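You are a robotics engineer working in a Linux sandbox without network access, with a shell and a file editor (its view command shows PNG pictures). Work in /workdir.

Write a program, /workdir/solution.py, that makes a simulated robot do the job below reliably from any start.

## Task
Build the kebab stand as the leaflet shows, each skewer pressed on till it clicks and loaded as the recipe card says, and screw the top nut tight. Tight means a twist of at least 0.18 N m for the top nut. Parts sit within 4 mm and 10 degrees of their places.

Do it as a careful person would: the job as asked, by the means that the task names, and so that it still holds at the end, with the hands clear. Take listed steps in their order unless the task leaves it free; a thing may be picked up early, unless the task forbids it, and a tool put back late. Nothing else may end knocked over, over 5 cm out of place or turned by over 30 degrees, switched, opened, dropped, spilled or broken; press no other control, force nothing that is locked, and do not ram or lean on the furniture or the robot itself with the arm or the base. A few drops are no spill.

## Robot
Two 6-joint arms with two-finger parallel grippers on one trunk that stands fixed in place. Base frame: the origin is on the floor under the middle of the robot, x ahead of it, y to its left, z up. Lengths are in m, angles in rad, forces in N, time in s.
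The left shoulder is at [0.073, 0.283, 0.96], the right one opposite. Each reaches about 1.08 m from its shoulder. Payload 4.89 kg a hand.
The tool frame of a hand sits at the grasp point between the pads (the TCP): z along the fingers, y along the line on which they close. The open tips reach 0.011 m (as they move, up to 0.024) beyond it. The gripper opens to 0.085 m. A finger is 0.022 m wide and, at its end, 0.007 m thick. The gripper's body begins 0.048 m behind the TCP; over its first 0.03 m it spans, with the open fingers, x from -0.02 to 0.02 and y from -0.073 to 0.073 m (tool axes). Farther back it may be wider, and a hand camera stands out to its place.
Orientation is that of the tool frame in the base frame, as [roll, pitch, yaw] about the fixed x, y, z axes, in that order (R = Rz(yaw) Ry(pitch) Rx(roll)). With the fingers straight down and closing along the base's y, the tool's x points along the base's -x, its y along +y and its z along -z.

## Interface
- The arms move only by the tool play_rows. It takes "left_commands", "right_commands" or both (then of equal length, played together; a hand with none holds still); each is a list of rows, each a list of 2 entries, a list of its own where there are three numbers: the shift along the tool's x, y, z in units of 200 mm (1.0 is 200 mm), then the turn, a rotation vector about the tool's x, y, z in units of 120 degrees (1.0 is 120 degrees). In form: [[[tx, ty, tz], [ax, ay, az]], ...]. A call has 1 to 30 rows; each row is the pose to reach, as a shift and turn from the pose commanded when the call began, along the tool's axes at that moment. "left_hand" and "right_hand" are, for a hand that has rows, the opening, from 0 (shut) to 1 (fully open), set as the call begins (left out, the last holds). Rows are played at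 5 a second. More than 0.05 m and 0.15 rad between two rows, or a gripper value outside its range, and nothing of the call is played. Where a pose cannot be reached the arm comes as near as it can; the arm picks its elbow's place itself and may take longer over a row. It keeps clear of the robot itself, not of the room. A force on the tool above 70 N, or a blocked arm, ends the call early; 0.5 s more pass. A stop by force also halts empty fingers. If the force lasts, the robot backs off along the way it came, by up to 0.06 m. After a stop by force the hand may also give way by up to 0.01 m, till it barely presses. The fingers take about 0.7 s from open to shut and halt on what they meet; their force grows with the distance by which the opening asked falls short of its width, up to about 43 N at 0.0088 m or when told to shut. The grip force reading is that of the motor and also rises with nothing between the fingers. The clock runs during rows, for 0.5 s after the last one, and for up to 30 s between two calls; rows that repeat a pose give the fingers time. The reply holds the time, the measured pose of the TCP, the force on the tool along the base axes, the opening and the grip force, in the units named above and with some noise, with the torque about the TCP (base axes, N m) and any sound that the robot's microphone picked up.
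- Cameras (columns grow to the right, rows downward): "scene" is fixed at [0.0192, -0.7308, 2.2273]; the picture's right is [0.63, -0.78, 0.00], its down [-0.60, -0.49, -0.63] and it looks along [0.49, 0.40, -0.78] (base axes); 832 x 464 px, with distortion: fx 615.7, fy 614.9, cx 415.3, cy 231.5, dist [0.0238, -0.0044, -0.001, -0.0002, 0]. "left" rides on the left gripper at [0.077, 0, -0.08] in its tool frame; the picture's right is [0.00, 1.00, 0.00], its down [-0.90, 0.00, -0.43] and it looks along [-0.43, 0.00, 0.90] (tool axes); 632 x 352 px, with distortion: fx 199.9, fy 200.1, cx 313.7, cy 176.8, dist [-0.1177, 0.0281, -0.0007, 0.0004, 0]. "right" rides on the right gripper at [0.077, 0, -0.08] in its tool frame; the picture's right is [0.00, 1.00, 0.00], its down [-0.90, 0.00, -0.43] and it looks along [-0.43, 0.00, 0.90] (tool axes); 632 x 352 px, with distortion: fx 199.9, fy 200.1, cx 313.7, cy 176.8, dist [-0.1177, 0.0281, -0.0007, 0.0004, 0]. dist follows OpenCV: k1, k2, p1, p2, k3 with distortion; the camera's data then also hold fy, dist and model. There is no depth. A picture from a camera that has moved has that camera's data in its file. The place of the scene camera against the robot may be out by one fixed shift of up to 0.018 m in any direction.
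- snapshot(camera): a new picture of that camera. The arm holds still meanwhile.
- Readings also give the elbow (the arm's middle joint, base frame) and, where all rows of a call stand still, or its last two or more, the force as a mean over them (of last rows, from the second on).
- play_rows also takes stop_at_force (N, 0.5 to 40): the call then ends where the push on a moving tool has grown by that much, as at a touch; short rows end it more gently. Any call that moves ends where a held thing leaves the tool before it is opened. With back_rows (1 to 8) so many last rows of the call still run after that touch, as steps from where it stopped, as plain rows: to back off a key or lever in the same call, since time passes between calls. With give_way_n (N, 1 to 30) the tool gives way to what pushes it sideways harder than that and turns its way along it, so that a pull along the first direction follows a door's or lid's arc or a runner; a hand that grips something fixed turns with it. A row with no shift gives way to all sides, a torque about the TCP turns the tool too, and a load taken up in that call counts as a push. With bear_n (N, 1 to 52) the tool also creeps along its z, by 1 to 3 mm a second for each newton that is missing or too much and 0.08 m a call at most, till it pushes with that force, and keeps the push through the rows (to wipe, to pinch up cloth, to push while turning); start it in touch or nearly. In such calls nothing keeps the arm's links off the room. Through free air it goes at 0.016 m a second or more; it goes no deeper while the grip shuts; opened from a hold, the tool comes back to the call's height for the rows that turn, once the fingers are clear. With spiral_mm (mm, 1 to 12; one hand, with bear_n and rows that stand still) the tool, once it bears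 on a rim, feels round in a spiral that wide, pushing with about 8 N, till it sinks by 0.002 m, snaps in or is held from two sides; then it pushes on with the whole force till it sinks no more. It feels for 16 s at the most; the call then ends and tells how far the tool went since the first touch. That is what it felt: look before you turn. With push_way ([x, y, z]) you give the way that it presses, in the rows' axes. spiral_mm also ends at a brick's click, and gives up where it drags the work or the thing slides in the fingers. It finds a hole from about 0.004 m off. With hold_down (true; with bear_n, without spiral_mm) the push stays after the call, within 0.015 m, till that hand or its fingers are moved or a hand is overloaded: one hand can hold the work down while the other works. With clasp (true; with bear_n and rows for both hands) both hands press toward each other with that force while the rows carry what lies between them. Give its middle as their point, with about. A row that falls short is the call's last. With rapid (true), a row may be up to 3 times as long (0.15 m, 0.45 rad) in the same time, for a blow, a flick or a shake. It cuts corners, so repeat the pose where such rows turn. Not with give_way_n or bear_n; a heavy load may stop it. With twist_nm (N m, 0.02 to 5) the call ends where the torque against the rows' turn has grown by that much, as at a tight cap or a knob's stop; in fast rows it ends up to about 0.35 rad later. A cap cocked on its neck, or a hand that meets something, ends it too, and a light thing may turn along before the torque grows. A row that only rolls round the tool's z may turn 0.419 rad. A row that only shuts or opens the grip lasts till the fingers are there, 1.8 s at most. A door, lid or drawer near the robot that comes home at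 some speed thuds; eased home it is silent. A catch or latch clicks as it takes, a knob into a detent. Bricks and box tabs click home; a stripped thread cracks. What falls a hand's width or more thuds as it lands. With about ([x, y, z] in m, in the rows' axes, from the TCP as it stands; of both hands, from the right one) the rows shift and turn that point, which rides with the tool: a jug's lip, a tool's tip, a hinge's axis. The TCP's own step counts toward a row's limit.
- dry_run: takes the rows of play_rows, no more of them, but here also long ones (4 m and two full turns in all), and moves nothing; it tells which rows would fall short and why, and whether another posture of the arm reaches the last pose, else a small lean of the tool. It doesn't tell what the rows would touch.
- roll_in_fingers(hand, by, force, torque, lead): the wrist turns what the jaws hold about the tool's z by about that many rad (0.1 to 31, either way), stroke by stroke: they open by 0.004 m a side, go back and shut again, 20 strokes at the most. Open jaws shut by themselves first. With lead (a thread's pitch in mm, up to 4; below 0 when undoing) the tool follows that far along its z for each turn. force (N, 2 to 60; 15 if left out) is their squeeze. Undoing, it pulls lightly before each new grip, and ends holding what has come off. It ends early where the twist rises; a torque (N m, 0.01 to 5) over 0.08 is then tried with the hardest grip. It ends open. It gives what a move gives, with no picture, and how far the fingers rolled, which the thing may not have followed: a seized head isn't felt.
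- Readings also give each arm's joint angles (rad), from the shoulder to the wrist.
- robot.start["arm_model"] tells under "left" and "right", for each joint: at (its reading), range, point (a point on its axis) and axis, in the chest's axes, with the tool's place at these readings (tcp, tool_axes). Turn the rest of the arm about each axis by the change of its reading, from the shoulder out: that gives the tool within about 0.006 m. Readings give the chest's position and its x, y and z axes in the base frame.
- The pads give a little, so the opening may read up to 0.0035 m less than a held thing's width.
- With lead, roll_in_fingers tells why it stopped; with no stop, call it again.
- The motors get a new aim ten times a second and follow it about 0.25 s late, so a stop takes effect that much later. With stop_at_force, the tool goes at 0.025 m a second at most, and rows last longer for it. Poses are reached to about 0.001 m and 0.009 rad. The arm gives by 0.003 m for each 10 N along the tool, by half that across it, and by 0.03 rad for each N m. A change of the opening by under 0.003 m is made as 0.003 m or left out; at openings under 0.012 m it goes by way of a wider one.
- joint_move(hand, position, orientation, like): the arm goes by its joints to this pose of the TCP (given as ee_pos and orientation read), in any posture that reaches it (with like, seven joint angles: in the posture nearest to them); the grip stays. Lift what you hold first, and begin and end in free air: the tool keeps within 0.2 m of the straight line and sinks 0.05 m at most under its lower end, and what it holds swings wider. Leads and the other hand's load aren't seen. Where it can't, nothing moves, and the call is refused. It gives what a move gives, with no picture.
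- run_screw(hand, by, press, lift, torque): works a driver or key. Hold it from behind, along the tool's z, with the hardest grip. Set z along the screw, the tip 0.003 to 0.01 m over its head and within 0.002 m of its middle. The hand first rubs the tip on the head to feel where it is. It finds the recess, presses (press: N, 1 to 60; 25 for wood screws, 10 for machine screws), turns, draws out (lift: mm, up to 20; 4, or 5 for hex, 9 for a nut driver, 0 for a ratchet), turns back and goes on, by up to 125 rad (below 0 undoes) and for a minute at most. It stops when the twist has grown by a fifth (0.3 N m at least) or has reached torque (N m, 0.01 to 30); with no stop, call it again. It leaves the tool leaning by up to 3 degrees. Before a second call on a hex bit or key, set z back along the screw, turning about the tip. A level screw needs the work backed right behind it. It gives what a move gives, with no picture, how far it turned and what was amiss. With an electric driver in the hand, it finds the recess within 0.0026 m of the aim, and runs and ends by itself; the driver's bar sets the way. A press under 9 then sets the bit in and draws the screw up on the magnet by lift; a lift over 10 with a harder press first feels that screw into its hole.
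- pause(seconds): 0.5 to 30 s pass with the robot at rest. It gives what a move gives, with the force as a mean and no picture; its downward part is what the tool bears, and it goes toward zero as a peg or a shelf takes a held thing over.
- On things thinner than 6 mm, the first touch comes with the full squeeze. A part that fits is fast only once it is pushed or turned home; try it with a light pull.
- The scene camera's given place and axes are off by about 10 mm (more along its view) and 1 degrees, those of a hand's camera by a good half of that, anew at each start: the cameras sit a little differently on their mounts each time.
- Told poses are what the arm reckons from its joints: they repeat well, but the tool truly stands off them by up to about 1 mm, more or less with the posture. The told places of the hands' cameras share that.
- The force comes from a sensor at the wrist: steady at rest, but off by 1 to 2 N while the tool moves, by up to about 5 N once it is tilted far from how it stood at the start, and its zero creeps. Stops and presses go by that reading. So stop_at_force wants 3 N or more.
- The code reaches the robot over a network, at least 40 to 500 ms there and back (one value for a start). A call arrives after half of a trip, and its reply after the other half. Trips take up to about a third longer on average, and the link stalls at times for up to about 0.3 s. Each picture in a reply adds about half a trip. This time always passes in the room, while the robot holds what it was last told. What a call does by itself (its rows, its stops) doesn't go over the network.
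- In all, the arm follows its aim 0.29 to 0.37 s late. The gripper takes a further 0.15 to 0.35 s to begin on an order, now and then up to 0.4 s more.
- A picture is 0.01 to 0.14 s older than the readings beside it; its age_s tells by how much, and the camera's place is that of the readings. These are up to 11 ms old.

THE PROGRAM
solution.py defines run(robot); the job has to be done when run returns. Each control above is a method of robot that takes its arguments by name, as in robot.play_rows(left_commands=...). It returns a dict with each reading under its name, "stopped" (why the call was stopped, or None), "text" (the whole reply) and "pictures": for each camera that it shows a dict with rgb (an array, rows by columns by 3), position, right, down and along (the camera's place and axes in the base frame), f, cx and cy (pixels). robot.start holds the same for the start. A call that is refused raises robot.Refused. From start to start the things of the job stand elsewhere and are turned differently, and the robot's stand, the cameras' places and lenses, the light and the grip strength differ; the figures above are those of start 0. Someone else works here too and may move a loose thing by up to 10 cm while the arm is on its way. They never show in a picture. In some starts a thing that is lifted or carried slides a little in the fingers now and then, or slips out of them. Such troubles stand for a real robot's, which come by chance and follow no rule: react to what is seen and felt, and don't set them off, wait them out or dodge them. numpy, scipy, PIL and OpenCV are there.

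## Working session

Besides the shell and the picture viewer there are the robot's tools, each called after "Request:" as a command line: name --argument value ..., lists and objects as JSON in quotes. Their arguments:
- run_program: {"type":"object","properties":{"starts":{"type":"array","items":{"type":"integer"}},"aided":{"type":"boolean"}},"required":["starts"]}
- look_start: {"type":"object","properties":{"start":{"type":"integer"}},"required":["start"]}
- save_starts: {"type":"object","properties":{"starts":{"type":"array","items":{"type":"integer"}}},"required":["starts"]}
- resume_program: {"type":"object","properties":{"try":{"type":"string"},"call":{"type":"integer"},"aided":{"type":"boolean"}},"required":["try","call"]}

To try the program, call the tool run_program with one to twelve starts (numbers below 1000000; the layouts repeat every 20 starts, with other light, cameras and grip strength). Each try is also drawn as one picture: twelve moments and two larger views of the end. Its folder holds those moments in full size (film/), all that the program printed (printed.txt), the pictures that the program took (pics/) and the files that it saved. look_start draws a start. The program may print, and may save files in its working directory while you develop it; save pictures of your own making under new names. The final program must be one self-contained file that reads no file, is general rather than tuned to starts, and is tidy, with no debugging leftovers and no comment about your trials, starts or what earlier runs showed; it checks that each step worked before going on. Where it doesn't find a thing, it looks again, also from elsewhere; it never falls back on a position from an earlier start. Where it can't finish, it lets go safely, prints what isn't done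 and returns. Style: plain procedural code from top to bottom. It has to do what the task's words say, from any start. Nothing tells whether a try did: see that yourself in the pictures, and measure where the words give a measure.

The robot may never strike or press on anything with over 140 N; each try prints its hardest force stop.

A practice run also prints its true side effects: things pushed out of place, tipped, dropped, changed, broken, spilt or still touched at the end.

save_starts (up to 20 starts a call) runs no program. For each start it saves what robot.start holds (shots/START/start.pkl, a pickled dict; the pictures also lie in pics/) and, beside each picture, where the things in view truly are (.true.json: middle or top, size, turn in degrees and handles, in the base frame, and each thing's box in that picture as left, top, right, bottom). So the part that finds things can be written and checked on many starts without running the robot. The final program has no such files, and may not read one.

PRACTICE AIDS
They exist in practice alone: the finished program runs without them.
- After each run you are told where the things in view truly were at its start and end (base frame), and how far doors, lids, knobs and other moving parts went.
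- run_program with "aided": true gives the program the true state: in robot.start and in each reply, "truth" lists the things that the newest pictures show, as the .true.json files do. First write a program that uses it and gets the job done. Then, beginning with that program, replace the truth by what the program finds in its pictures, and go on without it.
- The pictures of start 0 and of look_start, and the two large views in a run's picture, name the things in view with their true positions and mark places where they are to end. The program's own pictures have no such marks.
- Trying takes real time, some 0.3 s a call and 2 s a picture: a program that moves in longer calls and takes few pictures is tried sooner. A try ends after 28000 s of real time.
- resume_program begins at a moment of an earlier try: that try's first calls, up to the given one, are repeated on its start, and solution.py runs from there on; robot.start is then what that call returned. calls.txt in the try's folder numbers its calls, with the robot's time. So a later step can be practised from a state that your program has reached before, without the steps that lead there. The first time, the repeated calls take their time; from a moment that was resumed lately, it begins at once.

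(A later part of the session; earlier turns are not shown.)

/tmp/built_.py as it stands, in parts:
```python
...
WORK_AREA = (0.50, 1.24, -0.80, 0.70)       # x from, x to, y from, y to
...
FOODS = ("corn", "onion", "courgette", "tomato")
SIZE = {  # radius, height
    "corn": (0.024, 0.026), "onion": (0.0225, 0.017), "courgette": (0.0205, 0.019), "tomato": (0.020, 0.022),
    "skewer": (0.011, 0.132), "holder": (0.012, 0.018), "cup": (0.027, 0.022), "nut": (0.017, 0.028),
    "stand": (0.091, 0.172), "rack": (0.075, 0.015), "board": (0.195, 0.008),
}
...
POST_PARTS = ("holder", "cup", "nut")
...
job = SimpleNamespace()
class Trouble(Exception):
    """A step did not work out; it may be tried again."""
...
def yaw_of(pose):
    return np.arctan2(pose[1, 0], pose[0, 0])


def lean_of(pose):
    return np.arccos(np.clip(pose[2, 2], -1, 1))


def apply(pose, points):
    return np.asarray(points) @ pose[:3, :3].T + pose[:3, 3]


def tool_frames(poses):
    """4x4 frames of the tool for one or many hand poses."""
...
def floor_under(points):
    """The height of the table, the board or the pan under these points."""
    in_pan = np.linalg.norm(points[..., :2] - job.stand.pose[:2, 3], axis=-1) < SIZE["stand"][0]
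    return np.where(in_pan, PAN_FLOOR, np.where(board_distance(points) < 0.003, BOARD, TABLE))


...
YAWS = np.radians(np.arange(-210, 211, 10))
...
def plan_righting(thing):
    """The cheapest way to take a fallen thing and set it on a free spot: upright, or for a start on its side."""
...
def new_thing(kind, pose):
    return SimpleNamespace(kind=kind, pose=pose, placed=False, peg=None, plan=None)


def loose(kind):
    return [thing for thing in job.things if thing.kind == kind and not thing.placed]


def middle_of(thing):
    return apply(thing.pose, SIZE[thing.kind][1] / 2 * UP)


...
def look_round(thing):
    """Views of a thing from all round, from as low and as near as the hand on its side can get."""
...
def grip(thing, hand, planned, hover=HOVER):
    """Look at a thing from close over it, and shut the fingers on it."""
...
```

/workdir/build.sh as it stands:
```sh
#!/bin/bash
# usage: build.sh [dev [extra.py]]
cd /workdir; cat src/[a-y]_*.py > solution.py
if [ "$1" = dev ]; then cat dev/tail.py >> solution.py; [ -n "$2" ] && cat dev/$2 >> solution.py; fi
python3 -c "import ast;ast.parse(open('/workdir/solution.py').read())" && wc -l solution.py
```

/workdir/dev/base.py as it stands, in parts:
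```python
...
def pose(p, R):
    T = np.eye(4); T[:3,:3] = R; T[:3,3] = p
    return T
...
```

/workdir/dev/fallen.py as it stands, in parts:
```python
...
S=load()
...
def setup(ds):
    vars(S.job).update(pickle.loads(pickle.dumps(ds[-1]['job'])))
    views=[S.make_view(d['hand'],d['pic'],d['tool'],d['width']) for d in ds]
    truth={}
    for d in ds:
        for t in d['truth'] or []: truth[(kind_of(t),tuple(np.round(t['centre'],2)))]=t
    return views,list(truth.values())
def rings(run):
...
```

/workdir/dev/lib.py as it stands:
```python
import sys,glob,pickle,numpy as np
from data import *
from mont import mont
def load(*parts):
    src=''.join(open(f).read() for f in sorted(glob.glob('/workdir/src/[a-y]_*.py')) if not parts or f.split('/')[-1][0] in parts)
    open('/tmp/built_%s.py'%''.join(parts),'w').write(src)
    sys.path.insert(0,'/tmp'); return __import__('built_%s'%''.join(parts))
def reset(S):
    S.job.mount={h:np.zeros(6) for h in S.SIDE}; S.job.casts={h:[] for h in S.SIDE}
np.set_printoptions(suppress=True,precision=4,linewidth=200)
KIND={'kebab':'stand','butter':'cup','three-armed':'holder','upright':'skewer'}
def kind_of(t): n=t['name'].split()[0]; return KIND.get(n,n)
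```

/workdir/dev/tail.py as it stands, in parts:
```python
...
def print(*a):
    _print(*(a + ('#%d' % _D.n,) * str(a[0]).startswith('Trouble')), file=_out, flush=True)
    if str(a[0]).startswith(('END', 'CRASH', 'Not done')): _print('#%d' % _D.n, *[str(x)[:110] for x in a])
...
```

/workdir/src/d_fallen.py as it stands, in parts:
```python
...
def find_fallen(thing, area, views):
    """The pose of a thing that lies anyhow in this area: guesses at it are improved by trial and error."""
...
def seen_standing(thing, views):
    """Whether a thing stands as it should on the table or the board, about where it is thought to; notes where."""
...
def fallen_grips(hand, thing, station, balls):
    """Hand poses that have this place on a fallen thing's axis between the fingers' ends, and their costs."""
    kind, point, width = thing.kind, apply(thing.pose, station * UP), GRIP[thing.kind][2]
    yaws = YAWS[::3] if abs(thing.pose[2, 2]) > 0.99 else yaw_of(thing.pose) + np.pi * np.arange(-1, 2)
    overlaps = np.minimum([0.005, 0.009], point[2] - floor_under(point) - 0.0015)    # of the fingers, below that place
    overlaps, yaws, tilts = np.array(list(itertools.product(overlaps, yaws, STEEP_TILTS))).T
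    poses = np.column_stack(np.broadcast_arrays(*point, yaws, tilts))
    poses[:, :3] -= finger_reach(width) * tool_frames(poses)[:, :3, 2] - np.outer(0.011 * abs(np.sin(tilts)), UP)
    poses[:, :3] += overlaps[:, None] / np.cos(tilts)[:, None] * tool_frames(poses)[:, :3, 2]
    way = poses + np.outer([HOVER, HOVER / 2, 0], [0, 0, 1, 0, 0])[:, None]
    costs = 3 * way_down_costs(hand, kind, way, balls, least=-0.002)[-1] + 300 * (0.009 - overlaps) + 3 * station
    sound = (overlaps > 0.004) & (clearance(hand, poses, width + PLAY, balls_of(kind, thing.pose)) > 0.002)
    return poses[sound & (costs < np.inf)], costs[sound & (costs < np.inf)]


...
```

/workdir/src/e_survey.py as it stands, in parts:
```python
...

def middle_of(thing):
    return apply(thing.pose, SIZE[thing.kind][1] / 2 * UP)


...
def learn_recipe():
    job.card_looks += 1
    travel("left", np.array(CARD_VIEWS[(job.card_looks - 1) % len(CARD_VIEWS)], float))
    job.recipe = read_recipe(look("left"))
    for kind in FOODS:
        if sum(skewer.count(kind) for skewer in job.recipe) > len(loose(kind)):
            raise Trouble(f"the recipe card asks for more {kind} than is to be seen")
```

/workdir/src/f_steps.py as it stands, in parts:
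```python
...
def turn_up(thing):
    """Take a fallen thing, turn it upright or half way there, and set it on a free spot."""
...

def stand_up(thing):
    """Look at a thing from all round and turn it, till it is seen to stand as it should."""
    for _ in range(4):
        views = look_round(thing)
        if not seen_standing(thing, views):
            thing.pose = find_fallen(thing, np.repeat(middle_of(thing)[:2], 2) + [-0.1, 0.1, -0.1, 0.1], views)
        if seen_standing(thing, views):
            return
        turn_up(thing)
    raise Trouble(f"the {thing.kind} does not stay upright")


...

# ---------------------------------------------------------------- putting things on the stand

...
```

```bash
cd /workdir; python3 - <<'EOF'
def sub(f,a,b):
    s=open(f).read(); assert s.count(a)==1,(f,a,s.count(a)); open(f,'w').write(s.replace(a,b))
s=open('src/f_steps.py').read()
a=s.index('def stand_up(thing):'); b=s.index('# ---------------------------------------------------------------- putting things on the stand')
s=s[:a]+'''def stand_up(thing, views):
    """Add views of a thing from all round to these, and turn it till it is seen to stand as it should."""
    for _ in range(4):
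        near = look_round(thing)
        if not seen_standing(thing, near):
            area = np.repeat(middle_of(thing)[:2], 2) + [-0.1, 0.1, -0.1, 0.1]
            thing.pose = find_fallen(thing, area, near + views)
        if seen_standing(thing, near):
            return
        turn_up(thing)
        views = []
    raise Trouble(f"the {thing.kind} does not stay upright")


def lacking(kind):
    """Whether fewer things of this kind are known than the job needs."""
    needed = ["skewer"] * 3 + sum(job.recipe, []) + list(POST_PARTS)
    return sum(thing.kind == kind for thing in job.things) < needed.count(kind)


def recover(views):
    """See in the views of a survey that all things are there; find those that have fallen, and stand them up."""
    if lacking("holder"):
        raise Trouble("the holder is not to be seen")
    for kind in ("skewer", *FOODS, "cup", "nut"):
        for thing in loose(kind):
            if kind in FOODS and not seen_standing(thing, views) or kind == "nut" and kind in job.dropped:
                job.things = [other for other in job.things if other is not thing]
        while lacking(kind):
            thing = new_thing(kind, None)
            thing.pose = find_fallen(thing, WORK_AREA, views)
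            job.things.append(thing)
            stand_up(thing, views)
        job.dropped.discard(kind)


'''+s[b:]
open('src/f_steps.py','w').write(s)
sub('src/d_fallen.py','''    yaws = YAWS[::3] if abs(thing.pose[2, 2]) > 0.99 else yaw_of(thing.pose) + np.pi * np.arange(-1, 2)
    overlaps = np.minimum([0.005, 0.009], point[2] - floor_under(point) - 0.0015)    # of the fingers, below that place
''','''    yaws = YAWS[::2] if abs(thing.pose[2, 2]) > 0.99 else yaw_of(thing.pose) + np.pi * np.arange(-1, 2)
    overlaps = (0.005, 0.009) if kind == "skewer" else (0.009, 0.014)       # how far the fingers reach under that place
    overlaps = np.unique(np.minimum(overlaps, point[2] - floor_under(point) - 0.0015))
''')
sub('src/d_fallen.py','300 * (0.009 - overlaps)','300 * (0.014 - overlaps)')
EOF
grep -n "RIGHTING\|FIND\|Trouble\|DROP\|ODD" runs/038_start{1006,1009,1013,1017,1038}/log.txt | cut -c15-19,28-170 | grep -v "FIND skewer"
```

```text
1006/16:DROP skewer #58 [ 0.6873 -0.1263  0.9737  1.2236 -0.005 ] True
1006/22:ODD #76 skewer [0.635, -0.259, 0.758] tilt 82 yaw -25.0 [0.734, 0.782] 
1006/31:  #115 RIGHTING right [ 0.652 -0.215  0.775] yaw 69 tilt -30 -> yaw 70 tilt -22 at [ 0.863 -0.378] seat 0.751 cost 7.2 3s
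1006/38:Trouble the skewer slipped out of the right hand #124
1006/43:ODD #147 skewer [0.596, -0.248, 0.747] tilt 95 yaw 157.0 [0.728, 0.767] 
1006/52:  #180 RIGHTING right [ 0.583 -0.282  0.765] yaw -112 tilt -53 -> yaw -110 tilt 42 at [ 0.84 -0.44] seat 0.740 cost 5.4 2s
1006/69:DROP corn #224 [ 0.6583 -0.0491  0.9067  1.5676  0.002 ] True
1006/89:DROP nut #279 [ 0.7407 -0.0693  0.959   1.0436 -0.002 ] True
1006/101:  #322 FIND nut failed score 0.24
1006/102:Trouble a nut is missing #322
1006/111:  #361 FIND nut views 17 score 0.59 mid [ 0.791 -0.105  0.759] lean 179 az -118 no truth 5s
1006/113:  #375 FIND nut views 6 score 1.13 mid [ 0.791 -0.105  0.759] lean 179 az -98 no truth 2s
1006/114:  #375 RIGHTING right [ 0.798 -0.109  0.777] yaw 150 tilt 30 -> yaw 150 tilt -60 at [0.668 0.167] seat 0.765 cost 11.7 6s
1006/123:  #408 FIND nut views 6 score 0.98 mid [0.68  0.159 0.764] lean 90 az -31 no truth 2s
1006/124:  #408 RIGHTING left [0.694 0.151 0.78 ] yaw -31 tilt -38 -> yaw -30 tilt 52 at [0.68 0.16] seat 0.748 cost 1.9 2s
1006/141:Trouble the skewer slipped out of the right hand #451
1006/153:  #509 FIND nut views 18 score 1.08 mid [0.68  0.16  0.761] lean 0 az -115 no truth 4s
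1006/163:DROP tomato #538 [ 0.7153 -0.025   0.9222  1.7416  0.002 ] True
1006/170:ODD #544 tomato [0.761, -0.049, 0.755] tilt 180 yaw -89.0 [0.744, 0.766] pan
1006/176:  #581 FIND tomato views 18 score 1.12 mid [ 0.762 -0.048  0.755] lean 0 az -179 err [ 0.6  1.1 -0.1] tilt 180 3s
1006/178:  #598 FIND tomato views 6 score 1.31 mid [ 0.761 -0.048  0.755] lean 0 az 104 err [ 0.1  0.6 -0.2] tilt 180 3s
1006/179:  #598 RIGHTING left [ 0.765 -0.046  0.776] yaw -150 tilt 22 -> yaw -120 tilt 22 at [0.88 0.08] seat 0.748 cost 4.3 3s
1006/188:  #630 FIND nut views 18 score 1.05 mid [0.68  0.16  0.761] lean 0 az -119 no truth 4s
1006/198:DROP onion #655 [ 0.7271 -0.0045  0.9157  1.7436 -0.001 ] True
1006/205:ODD #661 tomato [0.88, 0.08, 0.759] tilt 180 yaw -63.0 [0.748, 0.77] 
1006/211:  #696 FIND nut views 17 score 1.10 mid [0.68  0.16  0.761] lean 0 az -137 no truth 4s
1009/16:DROP skewer #58 [ 0.7914 -0.1202  0.9222  0.6946 -0.003 ] True
1009/23:ODD #66 skewer [0.779, -0.153, 0.81] tilt 0 yaw -99.0 [0.744, 0.876] pan
1009/32:  #114 RIGHTING right [ 0.592 -0.601  0.787] yaw 28 tilt -15 -> yaw 30 tilt 25 at [ 0.86 -0.3 ] seat 0.740 cost 0.4 2s
1009/37:Trouble the fingers have not got the skewer #121
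1009/50:  #177 RIGHTING right [ 0.781 -0.153  0.841] yaw 0 tilt -7 -> yaw 0 tilt -8 at [ 0.88 -0.26] seat 0.740 cost 0.3 6s
1009/67:DROP corn #217 [ 0.791  -0.1205  0.9224  0.3486  0.003 ] True
1009/74:ODD #223 corn [0.792, -0.117, 0.769] tilt 13 yaw 18.0 [0.749, 0.789] pan
1009/80:  #260 FIND corn views 18 score 1.11 mid [ 0.793 -0.118  0.768] lean 20 az 100 err [ 0.9 -1.3 -0.8] tilt 13 5s
1009/82:  #279 FIND corn views 6 score 1.28 mid [ 0.792 -0.116  0.768] lean 2 az 81 err [ 0.1  0.8 -0.6] tilt 13 2s
1009/83:  #279 RIGHTING right [ 0.795 -0.116  0.785] yaw 180 tilt 15 -> yaw 180 tilt 15 at [0.72 0.08] seat 0.748 cost 1.0 1s
1009/100:DROP nut #321 [ 0.7731 -0.2647  0.9251  0.9396 -0.004 ] True
1009/112:  #364 FIND nut views 18 score 0.68 mid [ 0.79  -0.331  0.753] lean 0 az -148 no truth 3s
1009/123:DROP skewer #393 [ 0.7866 -0.1309  0.9329  0.6996  0.005 ] True
1009/130:ODD #401 skewer [0.77, -0.166, 0.81] tilt 0 yaw -99.0 [0.744, 0.876] pan
1009/138:  #450 FIND nut views 17 score 0.70 mid [ 0.79  -0.331  0.753] lean 0 az -67 no truth 4s
1009/148:DROP tomato #477 [ 0.7555 -0.103   0.9683  0.3456 -0.002 ] True
1009/154:ODD #481 tomato [0.687, -0.156, 0.755] tilt 0 yaw 69.0 [0.744, 0.766] pan
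1009/160:  #518 FIND tomato views 18 score 1.40 mid [ 0.687 -0.156  0.755] lean 0 az 101 err [-0.3 -0.2  0. ] tilt 0 6s
1009/162:  #535 FIND tomato views 6 score 1.45 mid [ 0.687 -0.156  0.755] lean 0 az 92 err [-0.2 -0.   0.2] tilt 0 1s
1009/163:  #535 RIGHTING right [ 0.681 -0.159  0.776] yaw 30 tilt 38 -> yaw 40 tilt 38 at [0.62 0.  ] seat 0.740 cost 5.4 2s
1009/172:  #563 FIND nut views 18 score 0.71 mid [ 0.791 -0.331  0.753] lean 0 az -80 err [-0.4  0.4 -1.5] tilt 0 3s
1009/182:DROP onion #591 [ 0.7924 -0.1179  0.924   0.3456 -0.005 ] True
1009/189:ODD #597 onion [0.812, -0.114, 0.767] tilt 3 yaw -93.0 [0.757, 0.777] pan
1009/195:  #634 FIND onion views 18 score 0.84 mid [ 0.812 -0.114  0.766] lean 1 az 152 err [ 0.5 -0.5 -1.4] tilt 3 4s
1009/197:  #653 FIND onion views 6 score 1.07 mid [ 0.812 -0.114  0.766] lean 1 az 43 err [ 0.2 -0.3 -0.7] tilt 3 1s
1009/198:  #653 RIGHTING right [ 0.814 -0.117  0.789] yaw -60 tilt -15 -> yaw -50 tilt -15 at [0.8  0.06] seat 0.748 cost 1.6 1s
1009/207:  #686 FIND nut views 18 score 0.67 mid [ 0.79  -0.331  0.753] lean 0 az -94 no truth 3s
1013/7:Trouble: the recipe card asks for more courgette than is to be seen. #45
1013/25:DROP skewer #102 [ 0.8333 -0.1806  0.9973  0.4295  0.162 ] True
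1013/38:  #157 FIND corn views 17 score 0.99 mid [0.898 0.354 0.752] lean 1 az -126 err [-1.4  0.1 -0.7] tilt 0 3s
1013/48:DROP corn #187 [ 0.7891 -0.0725  0.8986 -1.0416 -0.    ] True
1013/60:  #230 FIND courgette views 18 score 0.89 mid [0.971 0.252 0.758] lean 1 az -167 err [-1.1  0.6  0.5] tilt 0 10s
1013/70:DROP nut #256 [ 0.9001 -0.3036  0.9184 -0.0696 -0.002 ] True
1013/82:  #299 FIND nut views 18 score 0.64 mid [ 1.045 -0.174  0.754] lean 179 az 120 no truth 3s
1013/84:  #315 FIND nut views 6 score 0.75 mid [ 1.045 -0.176  0.754] lean 179 az -131 no truth 2s
1013/85:  #315 RIGHTING right [ 1.038 -0.18   0.771] yaw 30 tilt 30 -> yaw 120 tilt -59 at [0.713 0.092] seat 0.765 cost 10.1 2s
1013/94:  #348 FIND nut views 6 score 1.07 mid [0.72  0.08  0.764] lean 89 az -60 no truth 1s
1013/95:  #348 RIGHTING right [0.728 0.066 0.78 ] yaw -60 tilt -38 -> yaw -50 tilt 52 at [0.72 0.08] seat 0.748 cost 1.6 2s
1013/102:Trouble the nut slipped out of the right hand #357
1013/112:  #397 FIND corn views 17 score 1.00 mid [0.897 0.353 0.753] lean 1 az 120 err [-1.8 -1.3  0.3] tilt 0 4s
1013/114:  #410 FIND nut views 17 score 0.36 mid [ 0.79  -0.13   0.756] lean 90 az 45 no truth 5s
1013/116:  #428 FIND nut views 6 score 0.39 mid [ 0.792 -0.164  0.756] lean 90 az -92 no truth 1s
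1013/117:Trouble no hand can get at the fallen nut #428
1013/126:  #469 FIND nut views 18 score 0.43 mid [ 0.983 -0.161  0.765] lean 126 az 177 no truth 8s
1013/128:  #485 FIND nut views 6 score 0.55 mid [ 0.968 -0.106  0.764] lean 115 az -141 no truth 3s
1013/129:Trouble no hand can get at the fallen nut #485
1017/16:DROP skewer #58 [ 0.768  -0.2384  1.007   1.2256 -0.002 ] True
1017/35:DROP corn #112 [ 0.7978 -0.0519  0.9514  1.5656  0.002 ] True
1017/42:ODD #118 corn [0.686, -0.034, 0.753] tilt 180 yaw 151.0 [0.74, 0.766] 
1017/51:  #169 RIGHTING right [ 0.741 -0.314  0.836] yaw -60 tilt -7 -> yaw -60 tilt -7 at [ 0.74 -0.46] seat 0.740 cost 0.5 5s
1017/60:  #198 FIND tomato views 17 score 0.88 mid [0.976 0.419 0.752] lean 1 az -152 err [-2.4 -0.7  1.5] tilt 0 8s
1017/70:DROP nut #229 [ 0.859  -0.0219  0.959   1.3923  0.087 ] True
1017/82:  #272 FIND nut views 18 score 0.98 mid [ 0.855 -0.056  0.76 ] lean 90 az 94 no truth 5s
1017/84:  #288 FIND nut views 6 score 1.20 mid [ 0.855 -0.056  0.761] lean 90 az 93 no truth 3s
1017/85:  #288 RIGHTING right [ 0.855 -0.054  0.777] yaw 93 tilt 38 -> yaw 90 tilt 37 at [0.7   0.046] seat 0.757 cost 7.9 1s
1017/92:Trouble the nut slipped out of the right hand #300
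1017/102:  #342 FIND nut views 18 score 0.96 mid [0.7   0.111 0.756] lean 179 az 4 no truth 5s
1017/104:  #355 FIND nut views 6 score 1.13 mid [0.7   0.111 0.755] lean 180 az 170 no truth 2s
1017/105:  #355 RIGHTING left [0.697 0.105 0.768] yaw 60 tilt 30 -> yaw 40 tilt -60 at [0.771 0.229] seat 0.765 cost 6.9 8s
1017/114:  #379 FIND nut views 6 score 1.11 mid [0.761 0.22  0.764] lean 90 az -139 no truth 2s
1017/115:  #379 RIGHTING left [0.748 0.209 0.779] yaw 41 tilt 45 -> yaw 40 tilt -45 at [0.7  0.06] seat 0.740 cost 1.5 3s
1017/133:DROP skewer #418 [ 0.8347 -0.0664  0.9212  1.2196  0.002 ] True
1017/148:  #475 RIGHTING right [ 0.8   -0.181  0.769] yaw 69 tilt -7 -> yaw 70 tilt -10 at [ 0.783 -0.398] seat 0.751 cost 6.3 1s
1017/158:  #503 RIGHTING right [ 0.769 -0.437  0.771] yaw 70 tilt 45 -> yaw 70 tilt -50 at [ 0.76 -0.46] seat 0.740 cost 2.9 1s
1017/167:  #528 FIND tomato views 17 score 0.90 mid [0.976 0.42  0.752] lean 1 az -131 err [-2.1 -0.5  1.1] tilt 0 3s
1017/169:  #544 FIND nut views 17 score 0.81 mid [0.701 0.06  0.753] lean 0 az -32 no truth 11s
1017/179:DROP tomato #569 [ 0.9024 -0.0045  0.9351 -0.1712  0.258 ] True
1017/186:ODD #575 tomato [0.904, 0.024, 0.755] tilt 0 yaw -71.0 [0.744, 0.766] pan
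1017/192:  #612 FIND tomato views 18 score 1.32 mid [0.905 0.025 0.754] lean 1 az 179 err [ 0.7  0.8 -0.8] tilt 0 7s
1017/194:  #628 FIND tomato views 6 score 1.30 mid [0.904 0.026 0.756] lean 0 az 134 err [-0.4  1.8  0.6] tilt 0 1s
1017/195:Trouble no hand can get at the fallen tomato #628
1017/204:  #669 FIND tomato views 18 score 1.24 mid [0.905 0.025 0.754] lean 0 az -159 err [ 0.6  0.8 -0.9] tilt 0 4s
1017/206:  #685 FIND tomato views 6 score 1.29 mid [0.904 0.026 0.755] lean 1 az 161 err [-0.4  1.7  0.2] tilt 0 1s
1017/207:Trouble no hand can get at the fallen tomato #685
1017/216:  #724 FIND tomato views 17 score 1.28 mid [0.905 0.025 0.754] lean 0 az 176 err [ 0.6  0.9 -0.8] tilt 0 4s
1017/218:  #740 FIND tomato views 6 score 1.32 mid [0.904 0.026 0.756] lean 0 az 163 err [-0.2  2.2  1.1] tilt 0 1s
1017/219:  #740 RIGHTING left [0.904 0.037 0.778] yaw 90 tilt -60 -> yaw 60 tilt -60 at [0.7  0.06] seat 0.740 cost 11.4 1s
1017/224:Trouble the fingers have not got the tomato #746
1038/16:DROP skewer #58 [ 0.7122 -0.4014  1.0129  1.2256 -0.    ] True
1038/22:ODD #70 skewer [0.667, -0.383, 0.754] tilt 102 yaw -166.0 [0.73, 0.779] 
1038/32:Trouble no hand can get at the fallen skewer #115
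1038/44:Trouble no hand can get at the fallen skewer #170
1038/57:  #227 RIGHTING right [ 0.674 -0.416  0.784] yaw -78 tilt -30 -> yaw -100 tilt -44 at [ 0.929 -0.585] seat 0.751 cost 11.3 1s
1038/67:  #255 RIGHTING right [ 0.937 -0.542  0.771] yaw 79 tilt -45 -> yaw 80 tilt 50 at [ 0.94 -0.52] seat 0.740 cost 3.0 1s
1038/84:DROP corn #298 [ 0.836  -0.066   0.9684  0.3496  0.002 ] True
1038/104:DROP nut #352 [ 0.7948 -0.296   0.9178  1.0456 -0.001 ] True
1038/117:  #393 FIND courgette views 17 score 0.85 mid [1.02  0.296 0.749] lean 1 az -180 err [-0.3 -0.3 -0.1] tilt 0 7s
1038/119:  #406 FIND nut views 17 score 0.86 mid [ 0.846 -0.385  0.756] lean 179 az -76 no truth 5s
1038/121:  #422 FIND nut views 6 score 1.28 mid [ 0.847 -0.385  0.755] lean 180 az 28 no truth 1s
1038/122:  #422 RIGHTING right [ 0.844 -0.391  0.768] yaw 60 tilt 30 -> yaw 100 tilt -60 at [0.718 0.014] seat 0.757 cost 7.0 4s
1038/131:  #449 FIND nut views 5 score 0.84 mid [ 0.715 -0.001  0.756] lean 91 az -79 no truth 1s
1038/132:  #449 RIGHTING right [ 0.718 -0.017  0.771] yaw -79 tilt -45 -> yaw -70 tilt 46 at [0.72 0.06] seat 0.748 cost 1.6 1s
1038/150:DROP skewer #494 [ 0.8719 -0.3301  0.9081  1.2196 -0.    ] True
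1038/166:  #553 RIGHTING right [ 0.879 -0.351  0.771] yaw -64 tilt 30 -> yaw -110 tilt -63 at [ 0.94 -0.52] seat 0.740 cost 3.1 3s
1038/175:  #581 FIND nut views 18 score 1.07 mid [0.72  0.06  0.761] lean 0 az 123 no truth 4s
1038/185:DROP tomato #610 [ 0.8115 -0.1662  0.9238  0.3545  0.089 ] True
1038/192:ODD #616 tomato [0.776, -0.118, 0.755] tilt 0 yaw -87.0 [0.744, 0.766] pan
1038/199:  #653 FIND tomato views 18 score 1.24 mid [ 0.775 -0.118  0.756] lean 0 az 158 err [-0.5 -0.4  0.6] tilt 0 3s
1038/201:  #672 FIND tomato views 6 score 1.34 mid [ 0.775 -0.118  0.756] lean 0 az 120 err [-0.5 -0.2  0.7] tilt 0 1s
1038/202:  #672 RIGHTING right [ 0.77  -0.118  0.777] yaw 0 tilt 30 -> yaw 0 tilt 30 at [0.72 0.06] seat 0.748 cost 3.8 1s
1038/210:  #702 FIND tomato views 6 score 0.36 mid [0.713 0.06  0.775] lean 90 az -143 err [ -7.1  -0.6 -13.8] tilt 0 1s
1038/211:  #702 RIGHTING left [0.703 0.053 0.791] yaw 37 tilt 30 -> yaw 40 tilt -60 at [0.72 0.06] seat 0.748 cost 1.8 2s
1038/219:  #726 FIND tomato views 6 score 1.37 mid [0.773 0.113 0.759] lean 0 az -128 err [-0.1  0.1 -0.1] tilt 180 1s
1038/220:  #726 FIND nut views 18 score 1.05 mid [0.719 0.06  0.762] lean 1 az 88 no truth 5s
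1038/228:Trouble the fingers have not got the onion #748
1038/233:ODD #753 tomato [0.773, 0.113, 0.759] tilt 180 yaw -5.0 [0.748, 0.77] 
1038/239:  #788 FIND nut views 17 score 1.09 mid [0.718 0.063 0.761] lean 0 az 114 no truth 5s
```

```bash
cd /workdir/dev; cat > h4.py <<'EOF'
from fallen import *
import sys,resource
for run in sys.argv[1:]:
    for ring in rings(run):
        th=ring[-1]['job']['things'][-1]
        if th.kind=='skewer': continue
        views,truth=setup(ring); th=S.job.things[-1]
        if S.seen_standing(th,views): continue
        area=np.repeat(S.middle_of(th)[:2], 2) + [-0.1, 0.1, -0.1, 0.1]
        try:
            th.pose=S.find_fallen(th,area,views); t0=time.time(); p=S.plan_righting(th)
            g=np.linalg.inv(S.tool_frames(p.grip))@th.pose
            r='%s yaw %.0f tilt %.0f -> %.0f seat %.3f cost %.1f mid in tool %s %.0fs'%(p.hand,*np.degrees([p.grip[3],p.grip[4],p.tilt]),p.goal.seat,p.cost,S.apply(g,[0,0,S.SIZE[th.kind][1]/2]).round(3),time.time()-t0)
        except S.Trouble as e: r=e
        print(run[4:],ring[-1]['n'],th.kind,S.middle_of(th).round(3),'%.0f'%np.degrees(S.lean_of(th.pose)),'|',r,flush=True)
print(resource.getrusage(0).ru_maxrss/1e3)
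EOF
export OMP_NUM_THREADS=1; (timeout 560 python3 h4.py  038_start1006 038_start1009 038_start1013 > /tmp/h0.txt 2>&1 &  timeout 560 python3 h4.py 038_start1004 038_start1017 038_start1038 038_start1027 > /tmp/h1.txt 2>&1; wait); cat /tmp/h0.txt /tmp/h1.txt
```

```text
Traceback (most recent call last):
  File "/workdir/dev/h4.py", line 7, in <module>
    views,truth=setup(ring); th=S.job.things[-1]
                ~~~~~^^^^^^
  File "/workdir/dev/fallen.py", line 14, in setup
    vars(S.job).update(pickle.loads(pickle.dumps(ds[-1]['job'])))
         ^^^^^
AttributeError: module 'built_' has no attribute 'job'
start1004 243 nut [ 0.829 -0.293  0.755] 179 | right yaw 10 tilt 30 -> -60 seat 0.757 cost 13.0 mid in tool [0.001 0.    0.015] 8s
start1004 271 nut [ 0.887 -0.119  0.757] 90 | right yaw -79 tilt 30 -> -60 seat 0.740 cost 2.3 mid in tool [-0.005  0.     0.016] 2s
start1004 546 tomato [0.798 0.022 0.755] 0 | left yaw 30 tilt -22 -> -23 seat 0.740 cost 6.7 mid in tool [-0.004 -0.     0.016] 1s
start1004 576 tomato [0.66  0.121 0.758] 90 | left yaw 93 tilt 30 -> -60 seat 0.740 cost 3.6 mid in tool [-0.002 -0.     0.019] 3s
start1004 640 tomato [0.659 0.118 0.776] 87 | left yaw -147 tilt 30 -> -57 seat 0.740 cost 3.7 mid in tool [-0.002 -0.     0.02 ] 3s
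start1004 666 tomato [0.629 0.082 0.76 ] 90 | left yaw 65 tilt 30 -> -60 seat 0.740 cost 3.5 mid in tool [-0.002 -0.     0.019] 3s
start1004 707 nut [0.881 0.372 0.756] 89 | no hand can get at the fallen nut
start1017 288 nut [ 0.855 -0.056  0.761] 90 | right yaw 94 tilt 30 -> 30 seat 0.757 cost 12.8 mid in tool [ 0.011 -0.     0.007] 0s
start1017 355 nut [0.7   0.111 0.755] 180 | left yaw 70 tilt 30 -> -60 seat 0.765 cost 13.2 mid in tool [ 0.001 -0.     0.015] 8s
start1017 379 nut [0.761 0.22  0.764] 90 | left yaw 41 tilt 38 -> -53 seat 0.740 cost 2.1 mid in tool [-0.003  0.     0.016] 1s
start1017 628 tomato [0.904 0.026 0.755] 0 | no hand can get at the fallen tomato
start1017 685 tomato [0.904 0.026 0.755] 0 | no hand can get at the fallen tomato
start1017 740 tomato [0.904 0.026 0.756] 0 | no hand can get at the fallen tomato
start1038 422 nut [ 0.847 -0.386  0.755] 180 | right yaw -110 tilt 30 -> -60 seat 0.765 cost 13.0 mid in tool [ 0.001 -0.     0.015] 3s
start1038 449 nut [ 0.715 -0.001  0.756] 91 | left yaw 101 tilt 30 -> -61 seat 0.748 cost 2.5 mid in tool [-0.005 -0.     0.016] 2s
start1038 672 tomato [ 0.775 -0.118  0.756] 0 | right yaw -10 tilt 22 -> 22 seat 0.748 cost 6.7 mid in tool [ 0.004 -0.     0.016] 1s
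start1038 702 tomato [0.715 0.066 0.769] 89 | left yaw 52 tilt 30 -> -59 seat 0.748 cost 3.3 mid in tool [-0.002 -0.     0.02 ] 3s
start1038 726 tomato [0.773 0.113 0.759] 0 | right yaw -10 tilt 0 -> -0 seat 0.748 cost 0.2 mid in tool [-0.     0.     0.014] 2s
start1027 272 nut [ 0.805 -0.357  0.755] 180 | right yaw 50 tilt 30 -> -60 seat 0.765 cost 13.3 mid in tool [ 0.001 -0.     0.015] 4s
start1027 302 nut [0.701 0.019 0.764] 90 | right yaw -39 tilt 38 -> -52 seat 0.748 cost 2.3 mid in tool [-0.003 -0.     0.016] 1s
876.576
```

```bash
cd /workdir; python3 - <<'EOF'
s=open('dev/lib.py').read()
s=s.replace("""open('/tmp/built_%s.py'%''.join(parts),'w').write(src)""","""import os; name='built_%d'%os.getpid(); open('/tmp/%s.py'%name,'w').write(src)""").replace("""__import__('built_%s'%''.join(parts))""","__import__(name)")
open('dev/lib.py','w').write(s)
def sub(f,a,b):
    s=open(f).read(); assert s.count(a)==1,(f,a,s.count(a)); open(f,'w').write(s.replace(a,b))
sub('src/e_survey.py','''    for kind in FOODS:
        if sum(skewer.count(kind) for skewer in job.recipe) > len(loose(kind)):
            raise Trouble(f"the recipe card asks for more {kind} than is to be seen")
''','''    for kind in ("skewer", *FOODS, *POST_PARTS):
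        if lacking(kind):
            raise Trouble(f"a {kind} that the job needs is not to be seen")
''')
lack='''def lacking(kind):
    """Whether fewer things of this kind are known than the job needs."""
    needed = ["skewer"] * 3 + sum(job.recipe, []) + list(POST_PARTS)
    return sum(thing.kind == kind for thing in job.things) < needed.count(kind)


'''
sub('src/f_steps.py',lack,'')
sub('src/e_survey.py','def middle_of(thing):',lack+'def middle_of(thing):')
EOF
./build.sh dev; cat dev/mock.py | head -50
```

```text
1914 solution.py
"""kinematic stand-in for the robot: finds plain coding errors only"""
import sys,os,pickle,numpy as np
from scipy.spatial.transform import Rotation as R
os.makedirs('/tmp/mock',exist_ok=True); os.chdir('/tmp/mock'); sys.path.insert(0,'/workdir'); import solution as S
s=int(sys.argv[1]); st=pickle.load(open('/workdir/shots/%d/start.pkl'%s,'rb'))
sys.path.insert(0,'/workdir/dev'); L=pickle.load(open('/workdir/runs/%s_start%d/log.pkl'%('011' if s<10 else '012',s),'rb'))
class Robot:
    Refused=Exception
    def __init__(r): r.start=st; r.r=dict(st); r.yaw={'left':0,'right':0}; r.turned=0
    def snapshot(r,camera): return dict(pictures={camera:L[12]['pic']},truth=[])
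    def play_rows(r,**k):
        h='left' if 'left_commands' in k else 'right'; rows=np.array(k[h+'_commands']); d=dict(r.r); d['stopped']=None; d['heard']=None
        assert len(rows)<=30,len(rows)
        P=np.r_[[np.zeros(3)],rows[:,0]*0.2]; Q=R.from_rotvec(np.r_[[np.zeros(3)],rows[:,1]*np.radians(120)])
        assert np.linalg.norm(np.diff(P,axis=0),axis=1).max()<0.05 and (Q[:-1].inv()*Q[1:]).magnitude().max()<0.15,'row too long'
        R0=R.from_euler('xyz',d[h+'_orientation']); p=d[h+'_ee_pos']+R0.apply(P[-1])
        for q in Q[1:]:
            M=(R0*q).as_matrix(); r.yaw[h]+=S.wrap(np.arctan2(-M[0,1],M[1,1])-r.yaw[h])
        J=S.job
        kind={0.005:'skewer',0.024:'holder',0.054:'cup',0.033:'nut'}.get(d[h+'_gripper_width']) if d[h+'_gripper_force']>9 else None
        if 'stop_at_force' in k and d[h+'_gripper_width']==0: d['stopped']='stopped: the force'
        if 'stop_at_force' in k and kind:
            seat={'skewer':0.751,'holder':0.86,'cup':0.878,'nut':0.9065}[kind]; z=S.held_pose(h)[2,3]+p[2]-d[h+'_ee_pos'][2]
            if z<seat: p[2]+=seat-z; d['stopped']='stopped: the force'
        if 'twist_nm' in k:
            r.turned+=1
            if r.turned>10 and r.turned!=12: d['stopped']='stopped: twist'
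        if 'bear_n' in k: d['heard']='snap'
        if h+'_hand' in k:
            w=k[h+'_hand']*0.085; k2={'width':S.GRIP[sys._getframe(5).f_locals['kind']][2]} if sys._getframe(5).f_code.co_name=='close_on' else {}
            d[h+'_gripper_width']=k2.get('width',w) if w<k2.get('width',0) else w; d[h+'_gripper_force']=10 if k2 else 0
        d[h+'_ee_pos']=p.round(4); d[h+'_orientation']=(R0*Q[-1]).as_euler('xyz'); d[h+'_joint angles']=[0]*6+[S.SIDE[h]*r.yaw[h]]; d['clock']+=0.2*len(rows)+0.7
        r.r=d; return d
def stock(views):
    J=S.job; J.things,J.signs,J.board,J.table=pickle.load(open('/tmp/world%d.pkl'%s,'rb'))
    for t in J.things: t.placed=t.kind=='stand'; t.peg=None
    J.stand=[t for t in J.things if t.placed][0]
S.take_stock=stock; S.shows=lambda *a:True; S.search_pose=lambda r,p,*a:p; S.calibrate=lambda *a:None; S._measure=lambda k,p,*a,**kw:(p,1.0)
S.read_recipe=lambda v:[['corn','onion','courgette','tomato'],['onion','courgette','tomato','corn'],['courgette','tomato','corn','onion']]
for name in getattr(S,'MOCK_OFF',()): setattr(S,name,lambda *a,**k:None)
S.run(Robot()); os.system('rm -f /tmp/mock/*.pk; tail -%s /tmp/mock/log.txt | cut -c1-150'%(sys.argv[2] if len(sys.argv)>2 else 12))
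```

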